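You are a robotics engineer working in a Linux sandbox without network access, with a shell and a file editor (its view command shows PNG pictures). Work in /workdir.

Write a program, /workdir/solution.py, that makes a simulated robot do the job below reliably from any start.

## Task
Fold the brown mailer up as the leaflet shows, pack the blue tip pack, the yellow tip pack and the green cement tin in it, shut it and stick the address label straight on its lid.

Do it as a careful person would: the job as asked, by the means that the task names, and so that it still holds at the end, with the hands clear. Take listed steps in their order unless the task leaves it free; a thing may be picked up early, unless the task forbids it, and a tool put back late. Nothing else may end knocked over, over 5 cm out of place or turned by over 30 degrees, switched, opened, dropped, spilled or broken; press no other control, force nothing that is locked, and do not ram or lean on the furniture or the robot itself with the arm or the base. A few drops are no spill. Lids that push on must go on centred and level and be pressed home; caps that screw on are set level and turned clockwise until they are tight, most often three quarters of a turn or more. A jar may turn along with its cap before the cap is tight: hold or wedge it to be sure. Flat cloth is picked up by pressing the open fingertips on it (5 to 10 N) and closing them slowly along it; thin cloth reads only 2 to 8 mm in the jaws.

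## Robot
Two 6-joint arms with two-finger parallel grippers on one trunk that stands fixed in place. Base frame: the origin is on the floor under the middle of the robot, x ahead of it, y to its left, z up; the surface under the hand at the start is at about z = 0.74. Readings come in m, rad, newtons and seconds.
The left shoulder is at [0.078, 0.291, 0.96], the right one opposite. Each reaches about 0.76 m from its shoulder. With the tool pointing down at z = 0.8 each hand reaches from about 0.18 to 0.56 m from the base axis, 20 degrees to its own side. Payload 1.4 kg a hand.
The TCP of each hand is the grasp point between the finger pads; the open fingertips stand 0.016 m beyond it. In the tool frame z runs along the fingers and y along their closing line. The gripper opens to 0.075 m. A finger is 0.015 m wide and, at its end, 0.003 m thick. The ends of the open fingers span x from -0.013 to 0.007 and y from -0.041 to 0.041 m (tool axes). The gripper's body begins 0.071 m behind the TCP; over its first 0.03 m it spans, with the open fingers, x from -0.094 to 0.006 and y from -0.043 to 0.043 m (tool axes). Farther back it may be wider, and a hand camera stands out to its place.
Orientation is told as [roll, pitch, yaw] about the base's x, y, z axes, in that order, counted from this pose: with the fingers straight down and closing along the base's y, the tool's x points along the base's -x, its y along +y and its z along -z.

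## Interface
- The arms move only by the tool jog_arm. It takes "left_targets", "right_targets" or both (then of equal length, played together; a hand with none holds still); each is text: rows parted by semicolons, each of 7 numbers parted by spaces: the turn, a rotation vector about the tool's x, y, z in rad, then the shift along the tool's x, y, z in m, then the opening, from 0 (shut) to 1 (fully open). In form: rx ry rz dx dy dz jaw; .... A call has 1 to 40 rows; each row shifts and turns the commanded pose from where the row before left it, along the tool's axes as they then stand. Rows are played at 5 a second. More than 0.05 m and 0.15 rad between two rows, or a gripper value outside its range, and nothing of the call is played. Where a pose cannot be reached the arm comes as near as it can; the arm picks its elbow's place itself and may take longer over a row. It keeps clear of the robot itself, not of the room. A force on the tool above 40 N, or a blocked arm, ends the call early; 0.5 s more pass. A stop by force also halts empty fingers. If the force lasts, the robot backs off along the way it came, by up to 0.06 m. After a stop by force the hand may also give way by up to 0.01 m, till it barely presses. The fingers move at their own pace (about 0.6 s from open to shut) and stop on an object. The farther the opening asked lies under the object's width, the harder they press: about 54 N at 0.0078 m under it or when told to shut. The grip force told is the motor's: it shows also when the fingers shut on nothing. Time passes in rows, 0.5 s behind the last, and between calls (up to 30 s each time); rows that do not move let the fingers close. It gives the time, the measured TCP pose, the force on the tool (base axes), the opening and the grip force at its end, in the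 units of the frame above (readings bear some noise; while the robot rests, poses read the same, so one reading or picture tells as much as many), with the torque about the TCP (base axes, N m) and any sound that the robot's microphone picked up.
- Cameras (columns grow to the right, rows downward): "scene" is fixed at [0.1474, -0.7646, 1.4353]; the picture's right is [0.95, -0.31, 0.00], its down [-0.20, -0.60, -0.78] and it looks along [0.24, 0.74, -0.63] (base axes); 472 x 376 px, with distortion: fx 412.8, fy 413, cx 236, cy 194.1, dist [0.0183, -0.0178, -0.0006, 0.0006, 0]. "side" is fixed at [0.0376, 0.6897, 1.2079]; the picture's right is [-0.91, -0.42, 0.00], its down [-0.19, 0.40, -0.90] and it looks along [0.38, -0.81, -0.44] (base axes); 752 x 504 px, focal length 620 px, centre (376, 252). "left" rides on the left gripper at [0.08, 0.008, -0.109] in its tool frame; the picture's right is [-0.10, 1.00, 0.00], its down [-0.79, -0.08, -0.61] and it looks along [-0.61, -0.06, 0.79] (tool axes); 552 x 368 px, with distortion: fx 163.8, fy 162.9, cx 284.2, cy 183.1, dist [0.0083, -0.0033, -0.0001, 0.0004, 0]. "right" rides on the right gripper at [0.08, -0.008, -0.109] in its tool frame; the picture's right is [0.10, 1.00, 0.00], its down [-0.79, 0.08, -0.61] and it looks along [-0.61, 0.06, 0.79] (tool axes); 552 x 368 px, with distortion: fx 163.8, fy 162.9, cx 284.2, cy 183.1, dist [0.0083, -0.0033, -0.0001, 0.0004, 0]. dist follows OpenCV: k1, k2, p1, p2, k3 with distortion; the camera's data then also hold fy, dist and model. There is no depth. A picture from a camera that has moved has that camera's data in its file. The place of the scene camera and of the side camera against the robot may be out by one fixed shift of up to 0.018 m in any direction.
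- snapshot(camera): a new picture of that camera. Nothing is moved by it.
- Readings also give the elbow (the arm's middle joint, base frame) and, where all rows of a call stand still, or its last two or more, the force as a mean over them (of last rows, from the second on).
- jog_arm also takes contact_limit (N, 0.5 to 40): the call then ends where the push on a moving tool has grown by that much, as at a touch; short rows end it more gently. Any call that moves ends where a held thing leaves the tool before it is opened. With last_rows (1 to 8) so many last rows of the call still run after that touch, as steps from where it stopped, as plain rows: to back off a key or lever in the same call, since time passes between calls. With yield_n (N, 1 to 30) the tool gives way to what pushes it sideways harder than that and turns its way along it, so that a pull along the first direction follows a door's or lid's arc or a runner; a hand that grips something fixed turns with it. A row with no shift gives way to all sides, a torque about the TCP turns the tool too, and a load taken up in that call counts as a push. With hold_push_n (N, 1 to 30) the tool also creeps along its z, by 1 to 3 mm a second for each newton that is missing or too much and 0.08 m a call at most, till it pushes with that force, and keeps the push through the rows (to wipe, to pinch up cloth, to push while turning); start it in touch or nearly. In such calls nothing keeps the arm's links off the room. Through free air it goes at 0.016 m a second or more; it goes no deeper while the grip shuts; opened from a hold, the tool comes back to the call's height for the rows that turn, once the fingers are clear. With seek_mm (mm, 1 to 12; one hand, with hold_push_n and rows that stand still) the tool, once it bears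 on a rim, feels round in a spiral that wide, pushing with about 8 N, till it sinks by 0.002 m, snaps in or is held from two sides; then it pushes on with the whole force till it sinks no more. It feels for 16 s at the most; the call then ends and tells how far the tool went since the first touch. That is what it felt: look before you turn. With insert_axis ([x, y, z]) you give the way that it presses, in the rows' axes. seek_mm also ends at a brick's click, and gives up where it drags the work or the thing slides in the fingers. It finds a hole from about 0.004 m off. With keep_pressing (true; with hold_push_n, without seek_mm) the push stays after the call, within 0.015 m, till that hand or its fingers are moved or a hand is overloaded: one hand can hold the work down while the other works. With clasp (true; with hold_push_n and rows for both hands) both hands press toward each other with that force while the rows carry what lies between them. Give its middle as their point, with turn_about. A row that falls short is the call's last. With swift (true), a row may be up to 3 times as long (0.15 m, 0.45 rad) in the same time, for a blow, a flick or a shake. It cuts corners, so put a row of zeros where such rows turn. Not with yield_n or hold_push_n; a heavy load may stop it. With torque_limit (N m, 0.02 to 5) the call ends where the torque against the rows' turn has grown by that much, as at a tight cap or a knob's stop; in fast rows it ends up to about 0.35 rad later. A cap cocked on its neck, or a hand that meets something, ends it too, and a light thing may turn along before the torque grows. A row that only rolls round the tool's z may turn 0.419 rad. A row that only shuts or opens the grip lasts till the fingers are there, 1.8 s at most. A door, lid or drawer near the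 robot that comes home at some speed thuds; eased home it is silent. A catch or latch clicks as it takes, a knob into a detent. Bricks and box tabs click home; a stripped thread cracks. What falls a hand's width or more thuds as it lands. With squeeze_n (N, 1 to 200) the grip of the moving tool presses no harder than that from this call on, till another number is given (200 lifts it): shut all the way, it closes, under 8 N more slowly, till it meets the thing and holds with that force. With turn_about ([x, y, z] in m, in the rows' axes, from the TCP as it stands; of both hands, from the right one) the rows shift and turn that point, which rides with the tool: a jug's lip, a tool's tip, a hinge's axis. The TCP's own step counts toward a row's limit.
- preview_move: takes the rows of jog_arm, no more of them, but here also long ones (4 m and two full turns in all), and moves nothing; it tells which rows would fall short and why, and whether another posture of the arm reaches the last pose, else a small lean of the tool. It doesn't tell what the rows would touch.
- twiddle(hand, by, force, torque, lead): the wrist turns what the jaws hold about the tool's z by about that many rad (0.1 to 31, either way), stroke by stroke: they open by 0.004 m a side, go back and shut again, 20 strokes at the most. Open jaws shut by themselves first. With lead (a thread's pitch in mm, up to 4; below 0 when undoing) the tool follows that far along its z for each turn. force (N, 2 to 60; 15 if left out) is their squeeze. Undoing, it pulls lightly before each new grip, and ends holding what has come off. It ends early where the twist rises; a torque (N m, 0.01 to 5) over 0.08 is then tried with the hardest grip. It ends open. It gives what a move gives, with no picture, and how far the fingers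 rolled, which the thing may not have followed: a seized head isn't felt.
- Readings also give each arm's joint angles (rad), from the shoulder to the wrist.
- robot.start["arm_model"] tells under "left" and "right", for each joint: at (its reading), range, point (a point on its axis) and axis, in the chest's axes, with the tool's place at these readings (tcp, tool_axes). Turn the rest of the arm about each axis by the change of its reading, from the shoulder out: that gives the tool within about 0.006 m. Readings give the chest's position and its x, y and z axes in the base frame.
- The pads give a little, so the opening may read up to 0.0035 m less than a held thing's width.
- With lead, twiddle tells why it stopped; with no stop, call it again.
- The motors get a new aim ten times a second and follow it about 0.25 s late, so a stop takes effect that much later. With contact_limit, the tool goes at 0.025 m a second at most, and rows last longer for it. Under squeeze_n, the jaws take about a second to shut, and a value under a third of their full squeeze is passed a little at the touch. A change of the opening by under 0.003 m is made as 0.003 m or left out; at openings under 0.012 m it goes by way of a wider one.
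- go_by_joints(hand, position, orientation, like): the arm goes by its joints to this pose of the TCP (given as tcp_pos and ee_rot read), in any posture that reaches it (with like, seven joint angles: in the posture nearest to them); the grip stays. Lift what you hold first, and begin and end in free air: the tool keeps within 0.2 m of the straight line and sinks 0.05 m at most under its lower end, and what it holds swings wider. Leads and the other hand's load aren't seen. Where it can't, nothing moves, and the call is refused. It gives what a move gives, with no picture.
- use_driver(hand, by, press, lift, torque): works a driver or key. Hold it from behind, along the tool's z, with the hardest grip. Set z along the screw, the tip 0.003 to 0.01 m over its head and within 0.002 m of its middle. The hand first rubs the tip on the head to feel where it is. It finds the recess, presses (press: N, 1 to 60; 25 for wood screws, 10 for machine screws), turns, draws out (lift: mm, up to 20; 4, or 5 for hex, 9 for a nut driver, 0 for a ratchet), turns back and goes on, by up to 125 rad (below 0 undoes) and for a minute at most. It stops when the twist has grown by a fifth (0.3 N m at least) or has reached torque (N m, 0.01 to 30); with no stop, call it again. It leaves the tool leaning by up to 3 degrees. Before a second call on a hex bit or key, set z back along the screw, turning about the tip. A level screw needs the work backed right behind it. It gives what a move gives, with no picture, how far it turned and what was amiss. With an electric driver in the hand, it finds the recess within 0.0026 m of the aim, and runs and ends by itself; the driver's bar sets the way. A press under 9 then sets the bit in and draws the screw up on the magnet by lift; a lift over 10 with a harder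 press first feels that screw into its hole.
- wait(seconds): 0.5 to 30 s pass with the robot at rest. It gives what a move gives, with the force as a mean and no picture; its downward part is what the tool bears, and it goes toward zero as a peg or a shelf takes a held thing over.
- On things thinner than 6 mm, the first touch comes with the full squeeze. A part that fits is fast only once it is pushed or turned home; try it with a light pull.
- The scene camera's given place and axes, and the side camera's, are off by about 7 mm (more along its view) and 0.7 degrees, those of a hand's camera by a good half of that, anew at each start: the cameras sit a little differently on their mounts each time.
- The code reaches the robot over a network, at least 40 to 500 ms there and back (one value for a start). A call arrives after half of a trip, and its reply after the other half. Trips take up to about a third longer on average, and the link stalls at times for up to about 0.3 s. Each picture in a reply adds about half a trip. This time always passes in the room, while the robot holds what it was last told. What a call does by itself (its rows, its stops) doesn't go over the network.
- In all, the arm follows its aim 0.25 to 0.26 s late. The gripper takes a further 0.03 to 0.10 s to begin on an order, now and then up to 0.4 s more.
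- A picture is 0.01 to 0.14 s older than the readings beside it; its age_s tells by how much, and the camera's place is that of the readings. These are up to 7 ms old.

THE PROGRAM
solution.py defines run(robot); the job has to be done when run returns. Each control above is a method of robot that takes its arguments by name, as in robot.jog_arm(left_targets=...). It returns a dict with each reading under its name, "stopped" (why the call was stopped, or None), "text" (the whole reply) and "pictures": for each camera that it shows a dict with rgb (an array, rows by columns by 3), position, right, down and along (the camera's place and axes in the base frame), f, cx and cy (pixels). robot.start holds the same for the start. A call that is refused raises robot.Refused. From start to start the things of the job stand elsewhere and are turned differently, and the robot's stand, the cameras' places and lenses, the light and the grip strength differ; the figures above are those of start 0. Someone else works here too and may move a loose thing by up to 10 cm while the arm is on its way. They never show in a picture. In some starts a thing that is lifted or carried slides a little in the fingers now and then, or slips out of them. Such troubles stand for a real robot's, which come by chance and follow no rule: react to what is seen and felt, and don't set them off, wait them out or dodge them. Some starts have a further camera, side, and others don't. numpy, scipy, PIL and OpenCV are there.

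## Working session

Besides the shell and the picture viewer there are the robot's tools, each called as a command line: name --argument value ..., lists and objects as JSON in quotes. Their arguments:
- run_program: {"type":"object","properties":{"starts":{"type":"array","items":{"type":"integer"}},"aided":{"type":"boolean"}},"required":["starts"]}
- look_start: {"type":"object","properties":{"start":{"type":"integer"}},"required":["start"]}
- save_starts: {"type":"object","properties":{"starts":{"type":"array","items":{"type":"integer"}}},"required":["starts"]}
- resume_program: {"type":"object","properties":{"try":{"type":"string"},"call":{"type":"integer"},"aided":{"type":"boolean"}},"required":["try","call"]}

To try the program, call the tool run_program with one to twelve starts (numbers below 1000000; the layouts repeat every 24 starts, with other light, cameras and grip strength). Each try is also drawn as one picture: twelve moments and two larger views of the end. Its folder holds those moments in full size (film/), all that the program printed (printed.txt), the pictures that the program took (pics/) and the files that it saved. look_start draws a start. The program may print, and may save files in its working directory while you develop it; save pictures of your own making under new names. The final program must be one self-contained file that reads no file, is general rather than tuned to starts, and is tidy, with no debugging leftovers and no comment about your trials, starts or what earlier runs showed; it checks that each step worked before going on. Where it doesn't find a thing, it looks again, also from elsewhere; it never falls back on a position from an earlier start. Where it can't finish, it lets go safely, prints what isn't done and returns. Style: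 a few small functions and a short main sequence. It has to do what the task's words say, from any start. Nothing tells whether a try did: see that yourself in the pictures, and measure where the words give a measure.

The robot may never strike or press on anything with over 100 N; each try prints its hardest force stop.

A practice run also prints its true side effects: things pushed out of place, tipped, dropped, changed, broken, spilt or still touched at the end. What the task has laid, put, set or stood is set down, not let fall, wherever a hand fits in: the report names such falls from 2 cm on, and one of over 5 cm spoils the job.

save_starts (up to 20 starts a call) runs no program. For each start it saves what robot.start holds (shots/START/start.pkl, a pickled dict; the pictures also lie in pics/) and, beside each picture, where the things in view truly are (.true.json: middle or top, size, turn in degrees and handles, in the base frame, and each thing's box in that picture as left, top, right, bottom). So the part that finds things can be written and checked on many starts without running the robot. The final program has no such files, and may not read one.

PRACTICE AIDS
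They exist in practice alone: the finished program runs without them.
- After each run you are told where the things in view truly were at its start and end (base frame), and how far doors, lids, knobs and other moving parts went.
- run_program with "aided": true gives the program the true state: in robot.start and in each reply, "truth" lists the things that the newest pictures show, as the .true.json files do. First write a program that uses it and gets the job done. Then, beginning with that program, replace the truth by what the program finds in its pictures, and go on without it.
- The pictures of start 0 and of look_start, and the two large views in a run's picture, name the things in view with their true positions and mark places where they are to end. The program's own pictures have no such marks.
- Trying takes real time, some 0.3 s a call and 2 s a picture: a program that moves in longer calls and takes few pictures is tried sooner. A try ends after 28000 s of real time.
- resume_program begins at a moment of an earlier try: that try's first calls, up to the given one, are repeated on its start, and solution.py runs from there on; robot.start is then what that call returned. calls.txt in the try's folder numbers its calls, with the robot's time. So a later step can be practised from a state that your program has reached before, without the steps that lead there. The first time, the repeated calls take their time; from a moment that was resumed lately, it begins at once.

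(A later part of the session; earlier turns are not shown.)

```bash
cd /workdir; cat src/a_math.py src/b_arm.py src/c_box.py src/e_move.py
```

```text
from collections import namedtuple
from functools import partial
from itertools import product

import cv2
import numpy as np
from scipy.ndimage import map_coordinates
from scipy.spatial.transform import Rotation

U, V, Z = np.eye(3)
HANDS = ('left', 'right')
rad, deg, norm = np.radians, np.degrees, np.linalg.norm


def unit(v):
    v = np.asarray(v, float)
    return v / np.maximum(np.linalg.norm(v, axis=-1, keepdims=True), 1e-12)


def dot(a, b):
    return (a * b).sum(-1)


def apply(R, v):
    return np.einsum('...ij,...j->...i', R, v)


def exp(v):
    return Rotation.from_rotvec(v).as_matrix()


def log(R):
    return Rotation.from_matrix(R).as_rotvec()


def turn(axis, degrees):
    return exp(unit(axis) * rad(degrees))


def axes(z, x):
    """Tool axes with the fingers along z and the camera side as near to x as can be."""
    z = unit(z)
    x = unit(x - z * dot(z, np.asarray(x))[..., None])
    return np.stack([x, np.cross(z, x), z], -1)


# ---------------------------------------------------------------- the arms

JOINTS = [0, 1, 3, 4, 5, 6]
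GAIN = np.array([80, 80, 80, 10, 10, 10.])
LAG = np.array([.148, .148, .148, .162, .162, .162])
FRICTION = np.array([2.5, 4.5, 4, 3, 2.5, 4]) * 1e-3
SAG = rad([.05, .05, .02, .29, .6, 0])
SHOULDER, UPPER, FORE, CRANK, DROP = .02, .264, .2523, .2404, .074
WRIST = np.array([-.044, 0, -.1663])
TIP = np.array([0, 0, .016])
OPEN = .075


def balls_along(a, b, r, n):
    return [(*p, r) for p in np.linspace(a, b, n)]


def hand_balls():
    """Spheres that fill the shut hand, in tool axes, and the way each one goes as the jaws open."""
    finger = [(-.003, .0015, .013, .003), (.003, .0015, .013, .003), (.002, .002, .005, .004), (-.008, .002, .005, .004)]
    finger += balls_along((.001, .003, -.005), (-.018, .003, -.005), .005, 3)
    finger += balls_along((-.001, .005, -.018), (-.029, .005, -.018), .007, 3)
    finger += balls_along((-.005, .009, -.036), (-.048, .009, -.038), .011, 4)
    finger += balls_along((-.009, .015, -.058), (-.08, .015, -.058), .015, 4)
    body = [b for y in (-.03, 0, .03) for b in balls_along((-.012, y, -.078), (-.076, y, -.078), .018, 3)]
    body += balls_along((-.044, 0, -.105), (-.044, 0, -.166), .031, 3)
    body += balls_along((0, 0, -.125), (.055, 0, -.125), .01, 4) + [(.085, 0, -.117, .02)]
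    balls = np.vstack([finger, np.array(finger) * [1, -1, 1, 1], body])
    return balls, np.repeat([.5, -.5, 0], [len(finger), len(finger), len(body)])


HAND, SPREAD = hand_balls()
LINKS = [.032, .032, .032, .028, .028, .05, .068, .066, .056, .049, .046, .042, .045, .045, .045, .045]


class Arm:
    """Closed-form kinematics. error holds six joint offsets, then the mount's shift and turn."""

    def __init__(self, model, chest, error):
        self.side = np.sign(model['point'][0][1])
        self.foot = np.array([*model['point'][0][:2], model['point'][1][2]]) + chest
        self.low, self.high = np.array(model['range'])[JOINTS].T
        self.error, self.load = error, np.zeros((0, 4))

    def chain(self, q):
        """TCP, tool axes, joint points and joint axes of the nominal arm."""
        q = np.moveaxis(np.asarray(q), -1, 0)[..., None]
        out = U * np.cos(q[0]) - V * self.side * np.sin(q[0])
        across = np.cross(Z, out)
        way = lambda angle: out * np.sin(angle) + Z * np.cos(angle)
        pitch = q[1] + q[2] + q[3]
        shoulder = self.foot + SHOULDER * out
        elbow = shoulder + UPPER * way(q[1])
        knuckle = elbow + FORE * way(q[1] + q[2] - CRANK)
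        wrist = knuckle + DROP * way(pitch)
        swing = way(pitch - np.pi / 2)
        z = way(pitch) * np.sin(q[4]) - across * self.side * np.cos(q[4])
        x = -swing * np.cos(q[5]) + np.cross(z, swing) * self.side * np.sin(q[5])
        R = np.stack([x, np.cross(z, x), z], -1)
        points = np.stack([self.foot + 0 * out, shoulder, elbow, knuckle, wrist, wrist], -2)
        spins = np.stack([0 * out - Z * self.side, across, across, across, swing * self.side, -z * self.side], -2)
        return wrist - R @ WRIST, R, points, spins

    def joints(self, tcp, R):
        """Nominal joint angles for a pose; out of reach, the elbow's angle is below its range."""
        wrist = tcp + R @ WRIST - self.foot
        out = unit(wrist * [1, 1, 0])
        z = R[..., 2]
        pitch = np.arctan2(-dot(z, out), -z[..., 2]) + np.pi
        r = dot(wrist, out) - SHOULDER - DROP * np.sin(pitch)
        h = wrist[..., 2] - DROP * np.cos(pitch)
        c = (r * r + h * h - UPPER ** 2 - FORE ** 2) / (2 * UPPER * FORE)
        bend = np.arccos(np.clip(c, -1, 1))
        q1 = np.arctan2(r, h) - np.arctan2(FORE * np.sin(bend), UPPER + FORE * np.cos(bend))
        swing = -out * np.cos(pitch)[..., None] + Z * np.sin(pitch)[..., None]
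        return np.stack([-self.side * np.arctan2(out[..., 1], out[..., 0]), q1,
                         bend + CRANK - 10 * np.maximum(c - 1, 0), pitch - q1 - bend - CRANK,
                         np.arccos(np.clip(-self.side * dot(z, np.cross(Z, out)), -1, 1)),
                         np.arctan2(self.side * dot(R[..., 0], np.cross(z, swing)), -dot(R[..., 0], swing))], -1)

    def slack(self, q):
        """How far the joints are from their ends and from a stretched elbow."""
        return np.minimum(np.minimum(q - self.low, self.high - q).min(-1), q[..., 2] - CRANK - .15)

    def effort(self, q, force, point=TIP):
        """Joint torques that put a force on the work at a point of the tool."""
        tcp, R, points, spins = self.chain(q)
        return dot(np.cross(spins, (tcp + apply(R, point))[..., None, :] - points), np.asarray(force)[..., None, :])

    def sag(self, q, effort=0):
        """How far the links stand from their readings, by offsets and under load."""
        tcp, R, points, spins = self.chain(q)
        middles = np.stack([points[..., 1:3, :].mean(-2), points[..., 2:4, :].mean(-2), points[..., 4, :],
                            tcp + R @ [-.03, 0, -.09]], -2)
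        borne = np.array([[12, 10, 8, 8], [12, 10, 8, 8], [0, 10, 8, 8], [0, 0, 8, 8], [0, 0, 0, 8], [0, 0, 0, 8]])
        load = dot(np.cross(borne @ middles - borne.sum(1)[:, None] * points, -Z), spins) - effort
        return self.error[:6] + SAG * load + np.tanh(load / .1) * [0, 0, 0, .0024, 0, 0]

    def true(self, q, effort=0):
        """The chain as it truly stands at these readings."""
        tcp, R, points, spins = self.chain(q + self.sag(q, effort))
        B = exp(self.error[9:12])
        place = lambda p: (p - self.foot) @ B.T + self.foot + self.error[6:9]
        return place(tcp), B @ R, place(points), spins @ B.T

    def readings(self, tcp, R, force=np.zeros(3), point=TIP):
        """Readings at which the tool truly has this pose, and the torques for the force."""
        B = exp(self.error[9:12])
        q = self.joints((tcp - self.foot - self.error[6:9]) @ B + self.foot, B.T @ R)
        effort = self.effort(q, force, point)
        return q - self.sag(q, effort), effort

    def balls(self, q, jaw):
        """Spheres that fill hand and arm: centres and radii."""
        tcp, R, points, spins = self.true(q)
        hand = HAND[:, :3] + SPREAD[:, None] * V * np.asarray(jaw)[..., None, None]
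        shoulder, elbow, knuckle, wrist = (points[..., k, :] for k in (1, 2, 3, 4))
        swing, down = spins[..., 4, :] * self.side, unit(wrist - knuckle)
        crook = elbow + np.cross(unit(knuckle - elbow), .045 * spins[..., 2, :]) - .018 * self.side * spins[..., 2, :]
        arm = [wrist - .072 * swing, wrist - .035 * swing, wrist + .035 * swing, wrist + .07 * swing + .022 * down,
               wrist + .07 * swing - .015 * down, knuckle + .015 * down]
        arm += [crook + (knuckle - crook) * k for k in np.linspace(.12, .84, 6)]
        arm += [shoulder + (elbow - shoulder) * k for k in np.linspace(.25, 1, 4)]
        hand, load = (tcp[..., None, :] + p @ np.swapaxes(R, -1, -2) for p in (hand, self.load[:, :3]))
        return np.concatenate([hand, np.stack(arm, -2), load], -2), np.r_[HAND[:, 3], LINKS, self.load[:, 3]]


def bearable(effort):
    """The share of these joint torques that can be asked for before an arm counts as blocked."""
    return 1 / np.maximum(abs(effort / GAIN / LAG).max(-1), 1)


def gap_between(a, b):
    """Least distance between two sets of spheres."""
    d = dot(a[0], a[0])[..., :, None] + dot(b[0], b[0])[..., None, :] - 2 * a[0] @ np.swapaxes(b[0], -1, -2)
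    return (np.sqrt(np.maximum(d, 0)) - a[1][:, None] - b[1]).min((-1, -2))
# ---------------------------------------------------------------- the mailer

TABLE, CARD = .74, .003
ITEMS = {'blue tip pack': (.085, .05, .018), 'yellow tip pack': (.085, .05, .018), 'green cement tin': (.056, .056, .017)}
SIDES = {'left': -1, 'right': 1}


def mirrored(half):
    return half + [(-u, v) for u, v in half[::-1]]


def blank():
    """Every panel of the flat blank: parent, a point of its crease, the way it points, and its outline."""
    ear = [(.095, .062), (.1478, .062), (.1478, .1118), (.1238, .1254), (.095, .1278)]
    wing = [(.087, .1305), (.095, .1305), (.1211, .145), (.137, .1598), (.1515, .1786), (.1515, .2104), (.087, .2333)]
    panels = {
        'base': (None, (0, .0563), -V, mirrored([(.0982, -.0563), (.0982, .0563)])),
        'front': ('base', (0, -.0563), -V, mirrored([(.095, -.1278), (.095, -.0563)])),
        'back': (None, (0, .0563), V, mirrored([(.095, .0563), (.095, .1298)])),
        'lid': ('back', (0, .1298), V, mirrored([(.087, .1298), (.087, .2388)])),
        'tuck': ('lid', (0, .2388), V, mirrored([(.083, .2388), (.0828, .2885), (.0784, .2978), (.0684, .3065)]))}
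    for side, s in SIDES.items():
        for name, parent, hinge, outline in [
                ('front ear', 'front', (.095, -.095), [(u, -v) for u, v in ear[::-1]]),
                ('back ear', 'back', (.095, .095), ear), ('wing', 'lid', (.087, .185), wing),
                ('outer', 'base', (.0982, 0), [(.0982, -.0582), (.1712, -.0582), (.1712, .0582), (.0982, .0582)]),
                ('top', side + ' outer', (.1712, 0), [(.1712, -.056), (.178, -.0541), (.178, .0541), (.1712, .056)]),
                ('inner', side + ' top', (.178, 0), [(.178, -.0541), (.25, -.051), (.25, .051), (.178, .0541)])]:
            panels[f'{side} {name}'] = (parent, (s * hinge[0], hinge[1]), s * U, [(s * u, v) for u, v in outline[::s]])
    return {name: Panel(*spec) for name, spec in panels.items()}


class Panel:
    def __init__(self, parent, hinge, way, outline):
        self.parent, self.way, self.axis = parent, way, np.cross(way, Z)
        self.hinge = np.array([*hinge, CARD / 2])
        self.outline = np.c_[outline, np.full(len(outline), CARD / 2)]
        self.normals = unit(np.cross(np.roll(self.outline, -1, 0) - self.outline, Z))
        self.length = dot(self.outline - self.hinge, way).max()

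    def reach(self):
        """From the crease straight on to the edge of the blank."""
        return self.length + sum(p.reach() for p in PANELS.values() if PANELS.get(p.parent) is self and p.way @ self.way > .9)


PANELS = blank()


def fold(angles):
    """Turn and shift that carry each panel from the flat blank to its place, for crease angles in degrees."""
    frames = {}
    for name, panel in PANELS.items():
        R, t = frames.get(panel.parent, (np.eye(3), np.zeros(3)))
        T = turn(panel.axis, angles.get(name, 0))
        frames[name] = R @ T, t + R @ (panel.hinge - T @ panel.hinge)
    return frames


def crease(name, angles, angle=None):
    """A point and the axis of a panel's crease, the way the panel points, and its inner face's normal."""
    panel = PANELS[name]
    R, t = fold(angles if angle is None else {**angles, name: angle})[name]
    return R @ panel.hinge + t, R @ panel.axis, R @ panel.way, R @ Z


def card_gaps(centres, radii, angles):
    """Distance of spheres, given in the mailer's frame, from each panel that stands off the table."""
    gaps = {}
    for name, (R, t) in fold(angles).items():
        panel, p = PANELS[name], (centres - t) @ R
        if (panel.outline @ R[2] + t[2]).max() > 3 * CARD:
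            beside = np.maximum((p @ panel.normals.T - dot(panel.outline, panel.normals)).max(-1), 0)
            gaps[name] = np.hypot(beside, p[..., 2] - CARD / 2) - radii - CARD / 2
    return gaps


# ---------------------------------------------------------------- moving

NONE = np.zeros(3)
DOWN = np.diag([-1., 1, -1])
HEEL, TOE, PALM = TIP + .006 * U, TIP - .006 * U, np.array([.006, 0, -.057])
OTHER = {'left': 'right', 'right': 'left'}
FINGERS = np.flatnonzero(HAND[:, 2] > -.045)
TIPS = np.flatnonzero(HAND[:, 2] > -.01)
Option = namedtuple('Option', 'index grade cost true told margins')


class Failed(Exception):
    """A step did not work out."""


class Aim:
    """Where a point of a hand is to be in the mailer's frame, and the force it is to exert there.
    With finger -1 or 1, the point rides on that finger."""

    def __init__(self, p, R, jaw=0., force=NONE, point=TIP, finger=0):
        self.p, self.R, self.jaw, self.force = np.array(p, float), R, jaw, np.array(force, float)
        self.point, self.finger = point, finger

    @property
    def spot(self):
        return self.point + V * self.finger * self.jaw / 2

    @property
    def tcp(self):
        return self.p - self.R @ self.spot

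    def but(self, **changes):
        return Aim(**{**vars(self), **changes})

    def by(self, shift, **changes):
        return self.but(p=self.p + shift, **changes)

    def on(self, point, finger=0):
        """The same pose, told by another point of the hand."""
        same = self.but(point=point, finger=finger)
        return same.by(self.tcp - same.tcp)

    def moved(self, R, t):
        return self.but(p=R @ self.p + t, R=R @ self.R, force=R @ self.force)

    def turned(self, point, axis, degrees):
        R = turn(axis, degrees)
        return self.moved(R, point - R @ point)

    def toward(self, end, step, push):
        """Aims on the straight way to another one, at most a step and a change of force apart."""
        start = self.on(end.point, end.finger)
        spin = log(start.R.T @ end.R)
        n = int(max(norm(end.p - start.p) / step, norm(spin) / .1, norm(end.force - start.force) / push,
                    abs(end.jaw - start.jaw) / .02) - 1e-6) + 1
        return [Aim(start.p + (end.p - start.p) * k, start.R @ exp(spin * k), start.jaw + (end.jaw - start.jaw) * k,
                    start.force + (end.force - start.force) * k, end.point, end.finger) for k in np.arange(1, n + 1) / n]


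def graded(margins, ample):
    """A score for margins: the worst one counts most, and none counts beyond what is ample."""
    share = np.minimum(margins / ample, 1)
    return share.min(-1) + .1 * share.mean(-1)


class Mover:
    """Drives the soft arms. It needs arms, pose (the mailer's frame), angles and obstacles."""
    AMPLE = np.array([.2, .01, .01, .01, .02])

    def __init__(self, robot):
        self.robot, self.last, self.clicks = robot, robot.start, 0
        self.command, self.goal, self.wanted, self.jaws = {}, {}, {}, {}

    def joints(self, hand):
        return np.array(self.last[hand + '_joint angles'])[JOINTS]

    def resume(self):
        """Takes the commands up from where the hands are."""
        for hand in HANDS:
            R = Rotation.from_euler('xyz', self.last[hand + '_ee_rot']).as_matrix() @ DOWN
            self.command[hand] = np.array(self.last[hand + '_tcp_pos']), R
            self.wanted[hand] = self.joints(hand)
            jaw = self.goal[hand].jaw if hand in self.goal else OPEN
            self.goal[hand] = Aim(*self.arms[hand].true(self.joints(hand))[:2], jaw, point=NONE)

    def aim(self, hand):
        """The hand's last aim."""
        R, t = self.pose
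        return self.goal[hand].moved(R.T, -R.T @ t)

    def felt(self, hand):
        """The last aim as it came true: where the hand has got to and what force it exerts."""
        arm, goal, q = self.arms[hand], self.goal[hand], self.joints(hand)
        give = arm.effort(np.tile(q, (3, 1)), np.eye(3), goal.spot).T / (GAIN * FRICTION)[:, None]
        force = goal.force + np.linalg.lstsq(give, (self.wanted[hand] - q) / FRICTION, rcond=None)[0]
        tcp, R = arm.true(q, arm.effort(q, force, goal.spot))[:2]
        return goal.but(p=tcp + R @ goal.spot, R=R, force=force).moved(self.pose[0].T, -self.pose[0].T @ self.pose[1])

    def solve(self, hand, aims):
        """Readings and joint torques for aims."""
        R, t = self.pose
        tcp, axes_, force, spot = (np.array([getattr(a, k) for a in aims]) for k in ('tcp', 'R', 'force', 'spot'))
        q, effort = self.arms[hand].readings(tcp @ R.T + t, R @ axes_, force @ R.T, spot)
        return q, effort * bearable(effort)[:, None]

    def holding(self, hand):
        return self.goal[hand].force[2] < -12

    def move(self, step=.02, push=6, squeeze=None, brace=False, **ways):
        """Takes one hand or both along straight lines through their aims.
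        With brace, the hand that holds the mailer down pushes back as hard as the other one pushes."""
        paths, plans = {}, {}
        for hand, way in ways.items():
            paths[hand] = aims = [self.aim(hand)]
            for end in way if isinstance(way, list) else [way]:
                aims += aims[-1].toward(end, step, push)
            if brace and self.holding(OTHER[hand]):
                hold = self.aim(OTHER[hand])
                paths[OTHER[hand]] = [hold.but(force=[*-.8 * a.force[:2], hold.force[2]]) for a in aims]
        for hand, aims in paths.items():
            q, effort = self.solve(hand, aims)
            if self.arms[hand].slack(q[1:]).min() < -.04:
                raise Failed(f'the {hand} hand cannot reach')
            rub, commands = np.zeros(6), []
            for change, command in zip(np.diff(q, axis=0), (q + effort / GAIN)[1:]):
                rub = np.where(abs(change) > 5e-4 if hand in ways else False, np.sign(change) * FRICTION, rub)
                commands.append(command + rub)
            plans[hand] = commands, [a.jaw for a in aims[1:]], q[-1], aims[-1]
        self.play(plans, **{'squeeze_n': squeeze} if squeeze else {})

    def shove(self, hand, force):
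        """Raises a hand's push for a moment beyond what its arm may keep up."""
        aim = self.aim(hand)
        R, t = self.pose
        q, lasting = (x[0] for x in self.solve(hand, [aim]))
        peak = self.arms[hand].effort(q, R @ unit(aim.force) * force, aim.spot)
        commands = [q + effort / GAIN for effort in (peak, peak, lasting)]
        self.play({hand: (commands, [aim.jaw] * 3, q, aim)})

    def play(self, plans, **limits):
        """Sends joint commands as rows of the tool's poses."""
        rows = {}
        for hand, (commands, jaws, self.wanted[hand], end) in plans.items():
            arm, (p0, R0), rows[hand] = self.arms[hand], self.command[hand], []
            commands = np.clip(commands, np.maximum(arm.low + .005, [-9, -9, CRANK + .05, -9, -9, -9]), arm.high - .005)
            for p, R, jaw in zip(*arm.chain(commands)[:2], jaws):
                spin = log(R0.T @ R)
                n = int(max(norm(p - p0) / .048, norm(spin) / .145)) + 1
                rows[hand] += [[*spin / n, *(R0 @ exp(spin * k / n)).T @ (p - p0) / n, min(jaw / OPEN, 1)] for k in range(n)]
                p0, R0 = p, R
            self.command[hand], self.goal[hand] = (p0, R0), end.moved(*self.pose)
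        count = max(map(len, rows.values()))
        for first in range(0, count, 40):
            padded = {hand: (r + [[0] * 6 + r[-1][6:]] * count)[first:min(first + 40, count)] for hand, r in rows.items()}
            self.last = self.robot.jog_arm(**{hand + '_targets': ';'.join(' '.join(f'{x:.6f}' for x in row) for row in r)
                                              for hand, r in padded.items()}, **limits)
            self.clicks += self.last['text'].count('click')
            if self.last['stopped'] or 'out of reach' in self.last['text']:
                self.resume()
                raise Failed(f'a move was cut short: {self.last["stopped"] or "out of reach"}')

    def follow(self, hand, at, marks, limit=10):
        """Tracks the aims at(mark) of a fold, and learns on the way how hard the card resists."""
        ahead = lambda m: unit(at(m + .5).p - at(m - .5).p)
        along, across = 0, NONE
        for before, mark in zip(marks, marks[1:]):
            self.move(**{hand: [at(m).but(force=at(m).force + along * ahead(m) + across) for m in ((before + mark) / 2, mark)]},
                      brace=True)
            extra = self.felt(hand).force - at(mark).force
            self.trace('step', round(mark), self.tell(hand))
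            if norm(extra) > limit:
                raise Failed('the card is jammed')
            along = extra @ ahead(mark)
            across = .5 * (extra - along * ahead(mark))

    # ---- finding room for the hands

    def margins(self, hand, q, jaws, states, touch=()):
        """For readings [..., step, joint]: the margins to joint ends, table, stand, card and other things."""
        R, t = self.pose
        centres, radii = self.arms[hand].balls(q, jaws)
        local, n = (centres - t) @ R, len(HAND)
        card = np.full(q.shape[:-1], 1.)
        for k, state in enumerate(states):
            step = k if len(states) > 1 else slice(None)
            for name, gaps in card_gaps(local[..., step, :, :], radii, {**self.angles, **state}).items():
                card[..., step] = np.minimum(card[..., step], np.delete(gaps, FINGERS if name in touch else [], -1).min(-1))
        return np.stack([self.arms[hand].slack(q), np.delete(centres[..., 2] - radii, TIPS, -1).min(-1) - TABLE,
                         (np.maximum(centres[..., :n, 0] - .17, centres[..., :n, 2] - .85) - radii[:n]).min(-1),
                         card, gap_between((centres, radii), self.obstacles)], -1)

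    def rank(self, hand, options, states, touch=(), keep=12):
        """The best of some options, each a cost and a list of aims: score, aims, true and commanded spheres."""
        arm, (costs, ways) = self.arms[hand], zip(*options)
        q, effort = (x.reshape(len(ways), -1, 6) for x in self.solve(hand, [a for way in ways for a in way]))
        able = np.flatnonzero(np.minimum(arm.slack(q), arm.slack(q + effort / GAIN) + .1).min(1) > 0)
        if not len(able):
            raise Failed(f'the {hand} hand cannot reach')
        jaws = np.array([[a.jaw for a in way] for way in ways])
        steps = np.arange(max(len(states), q.shape[1])) % q.shape[1]
        margins = self.margins(hand, q[able][:, steps], jaws[able][:, steps], states, touch).min(1)
        grades, costs = graded(margins, self.AMPLE), np.array(costs)[able]
        return [Option(k, grades[i], costs[i], arm.balls(q[k], jaws[k]), arm.balls((q + effort / GAIN)[k], OPEN), margins[i])
                for i in np.argsort(costs - grades)[:keep] for k in [able[i]]]

    def pair(self, first, second):
        """The indices of the two ranked options, one for each hand, that go best together."""
        def score(a, b):
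            gap = min(gap_between(a.true, b.true).min(), gap_between(a.told, b.told).min())
            return min(a.grade, b.grade, 1.1 * (gap - .015) / .025) + .1 * (a.grade + b.grade) - a.cost - b.cost
        a, b = max(product(first, second), key=lambda both: score(*both))
        self.margin = a.margins, b.margins, gap_between(a.true, b.true).min().round(3), gap_between(a.told, b.told).min().round(3)
        return a.index, b.index

    def travel(self, hand, aim):
        """Takes a hand through free air to an aim, by the joints and around what is in the way."""
        arm, other = self.arms[hand], OTHER[hand]
        start, end = self.wanted[hand], self.solve(hand, [aim.but(force=NONE)])[0][0]
        if arm.slack(end) < -.02:
            raise Failed(f'the {hand} hand cannot reach')
        blocked = [self.arms[other].balls(q, OPEN) for q in (self.joints(other), self.arms[other].joints(*self.command[other]))]
        random, share = np.random.default_rng(0), np.linspace(0, 1, 7)[:, None]
        for count, spread in (1, 0), (40, .3), (150, .6):
            vias = start + (end - start) * np.array([[.3], [.7]]) + spread * np.array([.6, .7, .7, 1, 1, 1]) * (
                random.normal(size=(count, 1, 6)) + .4 * random.normal(size=(count, 2, 6)))
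            nodes = np.concatenate([np.tile(start, (count, 1, 1)), vias, np.tile(end, (count, 1, 1))], 1)
            q = (nodes[:, :-1, None] + np.diff(nodes, axis=1)[:, :, None] * share).reshape(count, -1, 6)
            balls = arm.balls(q, OPEN)
            gap = np.minimum(*(gap_between(balls, b) for b in blocked)) - .01
            low = (balls[0][..., 2] - balls[1]).min(-1) - TABLE
            margins = np.dstack([self.margins(hand, q, aim.jaw, [{}]), gap, low])
            ample = np.array([.1, .03, .02, .03, .04, .03, .035])
            need = np.minimum(np.minimum(margins[0, 0], margins[0, -1]), ample * [0, 1, 1, 1, 1, 1, 1])
            lack = np.maximum((need - margins) / np.maximum(need, ample / 3), .1).max(1)
            best = (lack.max(1) + .03 * abs(np.diff(nodes, axis=1)).max(2).sum(1)).argmin()
            if lack[best].max() < .2:
                break
        self.trace('travel', hand, count, lack[best], margins[best].min(0))
        commands = [q for a, b in zip(nodes[best], nodes[best, 1:]) for q in np.linspace(a, b, int(abs(b - a).max() / .11) + 2)[1:]]
        self.play({hand: (commands, [aim.jaw] * len(commands), end, aim.but(force=NONE))})
```

```bash
cd /workdir; cat src/f_steps.py
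```

```text
# ---------------------------------------------------------------- folding

ON_BASE = [(abs(u) * 2, (u, v)) for u, v in product((-.06, -.03, 0, .03, .06), (-.02, .01, .04))]
ON_BACK = [(abs(u) * 2, (u, .1)) for u in (-.06, -.04, -.02, 0, .02, .04, .06)]


def steps(start, end, size):
    return np.linspace(start, end, int(abs(end - start) / size) + 2)


def flap(name):
    """A panel and all that hang on it."""
    return [name] + [part for child, panel in PANELS.items() if panel.parent == name for part in flap(child)]


def pad_on(name, angles, along, flip, tilt, angle, lean, depth=0., jaw=.03):
    """The pad of the rear finger behind a flap's free edge, its tip reaching by depth past that edge."""
    hinge, axis, way, up = crease(name, angles, 0)
    out, face = crease(name, angles, angle)[2:]
    leaning = turn(-axis, lean)
    R = leaning @ turn(way, tilt) @ axes(-up, axis * flip)
    corner = TIP - .006 * U * np.sign(np.round(R[:, 0] @ leaning @ up, 3))
    down = -leaning @ up if face @ leaning @ up > 0 else -out
    edge = hinge + axis * along + out * PANELS[name].reach() - face * CARD / 2
    return Aim(edge + depth * down, R, jaw, point=corner, finger=np.sign(R[:, 1] @ way))


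def pinch_on(name, point, inward, flip, slant, angles):
    """Shut fingertips at a point of a panel, given on the flat blank; they point inward, turned by slant."""
    R, t = fold(angles)[name]
    return Aim(R @ [*point, CARD / 2] + t, R @ turn(Z, slant) @ axes(inward, np.cross(Z, inward) * flip), point=TIP)


class Folder(Bot):
    def stands(self, hand, spots, brace):
        """Ways for a hand to press the mailer down with both fingertips, each as hard as the soft arm may."""
        arm, (R, t) = self.arms[hand], self.pose
        costs, aims = [], []
        for (cost, spot), tilt, swing, flip in product(spots, (12, 28, 42), range(-120, 121, 30), (0, 180)):
            out = turn(Z, swing) @ unit(((t - arm.foot) @ R + [*spot, 0]) * [1, 1, 0])
            hand_axes = axes(out * np.sin(rad(tilt)) - Z * np.cos(rad(tilt)), -out) @ turn(Z, flip)
            costs.append(cost)
            aims.append(Aim([*spot, CARD], hand_axes, .03, brace - 25 * Z, TOE if flip else HEEL))
        q = self.solve(hand, aims)[0]
        forces = np.maximum(25 * np.minimum(*(bearable(arm.effort(q, R @ f - 25 * Z)) for f in (NONE, 1.3 * brace))), 13)
        slacks = arm.slack(self.solve(hand, [aim.by(Z * .05) for aim in aims])[0])
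        return [(cost + (25 - f) / 40, [aim.but(force=brace - f * Z)])
                for cost, aim, f, slack in zip(costs, aims, forces, slacks) if slack > 0]

    def leave(self, hand, height=.05):
        """Takes a pressing hand off the mailer."""
        if self.holding(hand):
            slack = self.aim(hand).but(force=NONE)
            self.move(**{hand: [slack, slack.by(Z * height)]})

    def park(self, hand):
        """Puts a hand up on its own side."""
        self.leave(hand)
        R, t = self.pose
        home = Aim([.3, .3 * self.arms[hand].side, .98], axes(U * .3 - Z, -U), self.goal[hand].jaw)
        self.travel(hand, home.moved(R.T, -R.T @ t))

    def approach(self, hand, aim):
        """Travels to an aim, once the other hand has made room for it."""
        other = OTHER[hand]
        there = self.arms[hand].balls(self.solve(hand, [aim])[0][0], aim.jaw)
        busy = self.holding(other) or self.goal[other].jaw == 0
        if not busy and gap_between(there, self.arms[other].balls(self.joints(other), OPEN)) < .04:
            self.park(other)
        self.leave(hand)
        self.travel(hand, aim)

    def team(self, hand, options, states, touch, spots, brace=NONE):
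        """Picks one of the options for a hand's work, and has the other hand hold the mailer down for it."""
        other = OTHER[hand]
        work = self.rank(hand, options, states, touch, keep=40)
        stands = self.stands(other, spots, brace)
        held = self.aim(other).but(force=brace + self.aim(other).force * Z)
        if self.holding(other):
            stands += [(cost - .25, [held]) for cost, spot in spots if norm(held.p[:2] - spot) < .015]
        choice, stand = self.pair(work, self.rank(other, stands, states, keep=60))
        stand = stands[stand][1][0]
        self.trace('team', hand, mm(stand.p), round(stand.force[2]), stand.R[:, 2].round(1), self.margin[0][:4], self.margin[1][:4], *self.margin[2:])
        if stand is not held:
            self.leave(hand)
            self.approach(other, stand.by(Z * .05, force=NONE))
            self.move(**{other: [stand.by(Z * h, force=NONE) for h in (.008, .004, .001, -.001)] + [stand.but(force=stand.force * Z)]})
        return choice

    def pick(self, hand, options, states, touch, later=None):
        """Picks one of the options for a hand's work next to the other hand, which may go to a later aim meanwhile."""
        beside = [self.aim(OTHER[hand])] + [later or self.aim(OTHER[hand])] * (len(options[0][1]) - 1)
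        other = self.rank(OTHER[hand], [(0, beside)], [{}])[0]._replace(grade=1.1)
        choice = self.pair(self.rank(hand, options, states, touch, keep=40), [other])[0]
        self.trace('pick', hand, choice, self.margin[0][:4], *self.margin[2:])
        return choice

    def pads(self, name, alongs, fuss=1):
        """Places along a flap's edge and turns of the hand, with their costs."""
        return [(cost + fuss * abs(tilt) / 300, partial(pad_on, name, dict(self.angles), along, flip, tilt))
                for (cost, along), flip, tilt in product(alongs, (1, -1), (0, -12, 12, -24, 24, -36, 36))]

    def pry(self, hand, name, alongs, spots, angle=45, push=6.5):
        """Lifts a flap off the table by the friction of a pad on its edge, until its crease takes a set."""
        def at(pad, a):
            way, face = crease(name, self.angles, a)[2:]
            return pad(a, 5 - .3 * a, jaw=.045).but(force=(-way + .3 * face * min(1, a / 14)) * push)
        pads, out = self.pads(name, alongs, 6), crease(name, self.angles, 0)[2]
        pad = pads[self.team(hand, [(cost, [at(pad, 0), at(pad, angle)]) for cost, pad in pads],
                             [{name: 0}, {name: angle}], flap(name), spots, 4 * out)][1]
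        self.trace('pry', name, pad.args[2:])
        start = pad(0, 5, jaw=.045)
        self.approach(hand, start.by(out * .01 + Z * .03))
        self.move(**{hand: [start.by(out * .006 + Z * .004), start.by(out * .005, force=-3 * Z)]}, step=.01, push=1.5)
        floor = Z * self.felt(hand).p[2]
        ramp = (.004, 1, 1.5), (.002, 2, 1), (0, 3, 1), (0, 3, 10), (0, push, 10)
        self.move(**{hand: [start.by(floor + out * d, force=-inward * out - down * Z) for d, inward, down in ramp]}, push=1.5, brace=True)
        self.move(**{hand: [at(pad, a).by(floor) for a in steps(0, angle, 3)]}, step=.006, push=1.5, brace=True)
        self.trace('pried', self.tell(hand))
        end = self.aim(hand).but(force=NONE)
        self.move(**{hand: [end.by(out * .008), end.by(out * .03 + Z * .015)]}, brace=True)
        self.look(hand, pose=name != 'base')

    def get_behind(self, hand, at, start, out):
        behind = at(start).by(out * .02)
        self.approach(hand, behind.by(Z * .04))
        self.move(**{hand: [behind, at(start)]}, step=.01)

    def sweeping(self, pad, a):
        aim = pad(a, np.interp(a, [15, 60, 120, 165], [25, 20, 5, 3]), .013)
        return aim.by(Z * max(.002 - aim.p[2], 0))

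    def overbend(self, hand, name, alongs, spots, angle=176):
        """Pushes a flap that stands off the table over onto its neighbour, and lets it come back upright."""
        start, out = self.angles[name], crease(name, self.angles, 0)[2]
        pads, marks = self.pads(name, alongs), np.linspace(start, angle, 6)
        at = partial(self.sweeping, pads[self.team(hand, [(cost, [self.sweeping(pad, a) for a in marks]) for cost, pad in pads],
                                                   [{name: a} for a in marks], flap(name), spots, 3 * out)][1])
        self.trace('overbend', name, at.args[0].args[2:])
        self.get_behind(hand, at, start, out)
        self.follow(hand, at, steps(start, angle, 14), 14); self.look(hand, pose=False)
        self.move(**{hand: [at(a) for a in steps(angle, angle * .44, 10)]}, brace=True)
        self.move(**{hand: at(angle * .44).by(out * .005 + Z * .04)})
        self.angles[name] = angle * .5

    def turn_ear(self, hand):
        """Pinches an ear of the standing front wall and turns it in, far past square, so that it stays in."""
        s, ear = SIDES[hand], hand + ' front ear'
        state = lambda a: {'front': self.angles['front'] + 5, ear: a}

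        def at(flip, slant, a):
            return pinch_on(ear, (s * .128, -.111), V, flip, slant, state(a))
        marks, ways = np.linspace(10, 157, 5), list(product((1, -1), range(-30, 31, 10)))
        options = [(abs(slant) / 200, [at(flip, slant, a) for a in marks]) for flip, slant in ways]
        at = partial(at, *ways[self.team(hand, options, [state(a) for a in marks], [ear, 'front'], ON_BASE + ON_BACK)])
        self.trace('ear', at.args)
        up = -at(10).R[:, 2]
        self.approach(hand, at(10).by(up * .04, jaw=.035))
        self.move(**{hand: [at(10).but(jaw=.035), at(10)]}, step=.01)
        self.trace('pinch', self.last[hand + '_width'], self.tell(hand))
        self.move(**{hand: [at(a) for a in steps(10, 157, 10)]}); self.trace('turned', self.tell(hand)); self.look(hand, pose=False)
        self.move(**{hand: [at(a) for a in steps(157, 85, 10)] + [at(85).but(jaw=.025), at(85).by(-at(85).R[:, 2] * .04, jaw=.025)]})
        self.angles[ear] = 82

    def start_front(self, hand, spots):
        """Gets a fingertip under a raised front ear, lifts the front wall by the ear's root and sets the ear flat again."""
        s, ear = SIDES[hand], hand + ' front ear'

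        def at(pad, a):
            out, face = crease('front', {}, a)[2:]
            return pad(a, np.interp(a, [20, 85], [28, 8]), .006).but(
                force=-out * np.interp(a, [40, 85], [3, 0]) + face * np.interp(a, [0, 14, 40], [0, 4, 2.5]))

        def pinched(pad, a):
            hinge, axis = crease(ear, {'front': 85})[:2]
            return pad(85, 5, .013, CARD).on(TIP).by(s * .011 * U, jaw=0).turned(hinge, axis, a)
        pads = self.pads('front', [(0, -s * .104)], 20)
        options = [(cost, [at(pad, 5), at(pad, 50), pinched(pad, -30)]) for cost, pad in pads]
        pad = pads[self.team(hand, options, [{}, {'front': 50}, {'front': 85}], ['front', ear], spots, -3 * V)][1]
        entry = pad(0, 30).by(s * .022 * U + Z * .003)
        self.approach(hand, entry.by(-V * .01 + Z * .03))
        self.move(**{hand: entry.by(-V * .006)}, step=.01)
        entry = entry.by(Z * (entry.p[2] - self.felt(hand).p[2]))
        self.move(**{hand: [entry.by(V * .005, force=2 * V), entry.by(V * .005 - s * .021 * U, force=3 * V - s * 3 * U + Z)]},
                  step=.005, push=1, brace=True)
        self.trace('wedged', self.tell(hand))
        self.follow(hand, partial(at, pad), [5, 12, 22, 35, 50, 67, 85])
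        self.move(**{hand: [pinched(pad, 0).but(jaw=.02), pinched(pad, 0)]}, step=.006, brace=True)
        self.trace('pinch', self.last[hand + '_width'], self.tell(hand))
        self.move(**{hand: [pinched(pad, a) for a in (-10, -20, -30)]}); self.look(hand)
        self.move(**{hand: [pinched(pad, -10), pinched(pad, -10).but(jaw=.04), pinched(pad, -10).by(Z * .035, jaw=.04)]})

    def start_side(self, hand, spots):
        """Pushes a raised inner wall upright, pinches it and lifts the outer wall by it."""
        s, top, outer = SIDES[hand], hand + ' top', hand + ' outer'
        start = sum(self.angles[hand + part] for part in (' outer', ' top', ' inner'))
        state = lambda a, b: {outer: a, top: b - a, hand + ' inner': 0}

        def lifted(pad, a, upright=90):
            hinge = crease(top, {outer: a})[0]
            return pad(upright, 90 - upright, .018, CARD).on(TIP).by(hinge - PANELS[top].hinge, jaw=0)
        pads = [(cost, partial(pad_on, top, {}, *pad.args[2:])) for cost, pad in self.pads(top, [(0, 0)], 3)]
        options = [(cost, [self.sweeping(pad, start), lifted(pad, 0), lifted(pad, 88)]) for cost, pad in pads]
        pad = pads[self.team(hand, options, [state(0, start), state(0, 90), state(88, 90)], flap(outer), spots, 3 * s * U)][1]
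        self.trace('side', pad.args[2:])
        self.get_behind(hand, partial(self.sweeping, pad), start, s * U)
        self.follow(hand, partial(self.sweeping, pad), steps(start, 88, 16))
        self.move(**{hand: [lifted(pad, 5).but(jaw=.015), lifted(pad, 5)]}, step=.01, squeeze=200, brace=True)
        self.trace('pinch', self.last[hand + '_width'], self.tell(hand)); self.look(hand, pose=False)
        self.follow(hand, partial(lifted, pad), steps(5, 88, 14)); self.look(hand, pose=False)
        end = lifted(pad, 50, 70)
        self.move(**{hand: [lifted(pad, 70, 80), end, end.but(jaw=.05), end.by(-end.R[:, 2] * .04, jaw=.05)]}, brace=True)
        self.angles.update(state(44, 55))

    def swung(self, grip, angle, weight=6):
        """A grip on a back ear, given for the upright wall, with the wall at this angle; it presses the base down."""
        aim = grip.turned(PANELS['back'].hinge, U, angle - 90)
        moment = np.interp(angle, [0, 15, 35], [0, .36, .22])
        under = np.array([aim.p[0], PANELS['back'].hinge[1] - moment / weight, aim.p[2]])
        return aim.on(aim.R.T @ (under - aim.tcp)).but(force=-weight * Z)

    def pinch(self, hand, aim, squeeze=200, jaw=.03, way=None):
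        """Comes in along the fingers, or from another way, and shuts them."""
        aim = aim.on(TIP).but(force=NONE)
        self.approach(hand, aim.by(-aim.R[:, 2] * .055 if way is None else way, jaw=jaw))
        self.move(**{hand: [aim.but(jaw=jaw), aim.but(jaw=0)]}, step=.012, squeeze=squeeze)
        self.trace('pinch', self.last[hand + '_width'], self.tell(hand))

    def let_go(self, hand, jaw=.03, back=.055):
        aim = self.felt(hand).on(TIP).but(force=NONE)
        self.move(**{hand: [aim, aim.but(jaw=jaw), aim.by(-aim.R[:, 2] * back, jaw=jaw)]})

    def raise_back(self, hand, angle):
        """Pinches a standing back ear, takes the back wall over from the other hand and swings it up to an angle."""
        s, ear, start = SIDES[hand], hand + ' back ear', self.angles['back']
        grips = [Aim([s * .095, .034, .036], turn(U, 90 - start + tilt) @ axes(-Z, -V)) for tilt in range(-15, 16, 5)]
        marks = np.linspace(start, angle, 4)
        grip = grips[self.pick(hand, [(k / 50, [self.swung(g, a) for a in marks]) for k, g in enumerate(grips)],
                               [{'back': a} for a in marks], [ear, 'back'])]
        self.pinch(hand, self.swung(grip, start))
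        if start > 30:
            self.let_go(OTHER[hand])
        self.move(**{hand: [self.swung(grip, a) for a in steps(start, angle, 4)]})
        self.trace('swung', self.tell(hand))
        self.angles['back'] = angle

    def hold_walls(self, hand):
        """Draws the front wall upright with one fingertip on its ear, and sets the other tip on the back ear."""
        s, start = SIDES[hand], self.angles['front']

        def edge(wall, point, angle):
            R, t = fold({**self.angles, wall: angle})[f'{hand} {wall} ear']
            return R @ [*point, CARD / 2] + t
        front = partial(edge, 'front', (s * .139, -.1168))
        span = edge('back', (s * .122, .1256), 88) - front(88)

        def at(flip, lean, a, share=0., weight=4):
            y = flip * unit(span)
            x = turn(span, s * lean) @ unit(np.cross(y, -Z))
            return Aim(front(a) + share * span, np.c_[x, y, np.cross(x, y)], norm(span) - CARD, -weight * Z,
                       TIP + V * flip * norm(span) * (share - .5))
        ways = list(product((1, -1), (0, 6, 12, 18)))
        options = [(lean / 100, [at(flip, lean, a) for a in (start, 88)]) for flip, lean in ways]
        roller = Aim([-s * .09, -.034, .077], turn(U, 30) @ axes(-Z, -V), force=-34 * Z, point=PALM)
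        at = partial(at, *ways[self.pick(hand, options, [{}, {'front': 88}], ['front', hand + ' front ear', hand + ' back ear'], roller)])
        self.trace('hold', at.args)
        self.approach(hand, at(start).by(Z * .04))
        self.move(**{hand: [at(start).by(Z * h, force=NONE) for h in (.008, .004, .001)] + [at(start)]}, push=2)
        self.trace('on', self.tell(hand)); self.look(hand, pose=False)
        self.move(**{hand: [at(a).but(force=V * .7 - 4 * Z) for a in steps(start, 88, 3)] + [at(88, .75, 12)]}, push=3)
        self.trace('both', self.tell(hand)); self.look(hand, 'side', pose=False)
        self.let_go(OTHER[hand])
        self.trace('alone', self.tell(hand))
        self.angles.update(back=88, front=88)

    def roll(self, hand):
        """Pushes a side flap up and over the ears, squeezes its inner wall against the outer one and presses it home."""
        s, parts = SIDES[hand], flap(hand + ' outer')
        bent = self.angles[parts[1]] + self.angles[parts[2]]

        def state(a):
            outer = min(a - bent, 90)
            top = np.interp(a - outer, [0, 90, 180], [0, 25, 70])
            return dict(zip(parts, (outer, top, a - outer - top)))

        def at(v, tilt, a):
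            R, t = fold(state(a))[parts[2]]
            point = R @ [s * np.interp(a, [75, 110], [.234, .226]), v, -np.interp(a, [150, 200], [.003, 0])] + t
            lean = np.interp(a, [60, 110, 190, 245], [35, 25, 20, 0])
            hand_axes = turn(s * V, lean) @ turn(U, tilt) @ axes(-Z, -V)
            jaw = (np.interp(a, [170, 195, 260], [.12, .104, .1]) - s * point[0]) / np.cos(rad(lean))
            jaw = np.interp(a, [65, 115], [0, OPEN]) if a < 180 else jaw
            return Aim(point, hand_axes, np.clip(jaw, 0, OPEN), finger=-s * np.sign(hand_axes[0, 1]))

        def home(v, tilt):
            palm = at(v, tilt, 270).on(PALM)
            return palm.but(p=[s * .095, v - .027, .077], jaw=.012)
        start = self.angles[parts[0]] + bent
        marks, ways = np.linspace(start, 265, 8), list(product((-.014, -.007), (26, 29, 32)))
        options = [(tilt / 100, [at(v, tilt, a) for a in marks] + [home(v, tilt)]) for v, tilt in ways]
        way = ways[self.pick(hand, options, [state(a) for a in (*marks, 265)], parts + [hand + ' front ear', hand + ' back ear'])]
        at, home = partial(at, *way), home(*way)
        self.get_behind(hand, at, start, s * U)
        for first, last in (start, 180), (180, 250):
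            self.follow(hand, at, steps(first, last, 17), 20); self.look(hand, pose=False)
        self.move(**{hand: self.aim(hand).on(TIP).but(jaw=0, force=NONE)}, squeeze=200)
        self.trace('squeezed', self.last[hand + '_width'], self.tell(hand)); self.look(hand, pose=False)
        home = home.but(p=[self.felt(hand).p[0], *home.p[1:]])
        self.clicks = 0
        self.move(**{hand: [self.aim(hand).but(jaw=.012), home.by(Z * .008), home.by(Z * .003), home.but(force=-10 * Z)]}, step=.005, push=5)
        self.trace('press', self.last[hand + '_width'], self.tell(hand)); self.look(hand, pose=False)
        light, firm = home.but(force=-10 * Z), home.but(force=-36 * Z)
        for peak in 0, 40, 44, 48:
            self.move(**{hand: [light] + [light.but(jaw=0)] * 5 + [firm.but(jaw=0)] * 2}, push=5, squeeze=7)
            self.trace('press', self.last[hand + '_width'], self.tell(hand), self.clicks); self.look(hand, pose=False)
            self.move(**{hand: [firm.but(jaw=.015)] * 3})
            if peak:
                self.shove(hand, peak)
            self.trace('open', self.last[hand + '_width'], self.tell(hand), self.clicks); self.look(hand, pose=False)
            if self.clicks:
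                break
        self.move(**{hand: home.but(force=-15 * Z, jaw=0)})
        self.angles.update(state(270))

    def drag(self, yaw, centre):
        """Slides the flat blank to a new place with a fingertip of each hand."""
        R, t = self.pose
        spin = (yaw - deg(log(R)[2]) + 180) % 360 - 180
        spots = np.array([[.135, 0, CARD], [.118, .09, CARD], [.118, -.09, CARD]])
        spot = spots[abs(unit(spots) @ (turn(Z, spin / 2) @ R)[0]).argmin()]
        ways = {}
        for hand, s in SIDES.items():
            on = spot * [s, s, 1]
            places = [t + ([*centre, TABLE] - t) * k + turn(Z, spin * k) @ R @ on for k in np.linspace(0, 1, 6)]
            out = unit((places[3] - self.arms[hand].foot) * [1, 1, 0])
            pull = [3 * unit(b - a) for a, b in zip(places, places[1:])]
            ways[hand] = [Aim(p, axes(.3 * out - Z, -out), force=f - 6 * Z, point=HEEL).moved(R.T, -R.T @ t)
                          for p, f in zip(places, [NONE] + pull)]
            self.approach(hand, ways[hand][0].by(Z * .04, force=NONE))
        self.move(**{hand: [way[0].but(force=NONE), *way] for hand, way in ways.items()}, step=.01, push=3)
        self.trace('drag', self.tell('left'), self.tell('right'))
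        self.move(**{hand: way[-1].by((way[-1].p - self.felt(hand).p) * [1, 1, 0]) for hand, way in ways.items()})
        self.trace('drag', self.tell('left'), self.tell('right'))
        self.move(**{hand: [way[-1].but(force=NONE), way[-1].by(Z * .06, force=NONE)] for hand, way in ways.items()})
```

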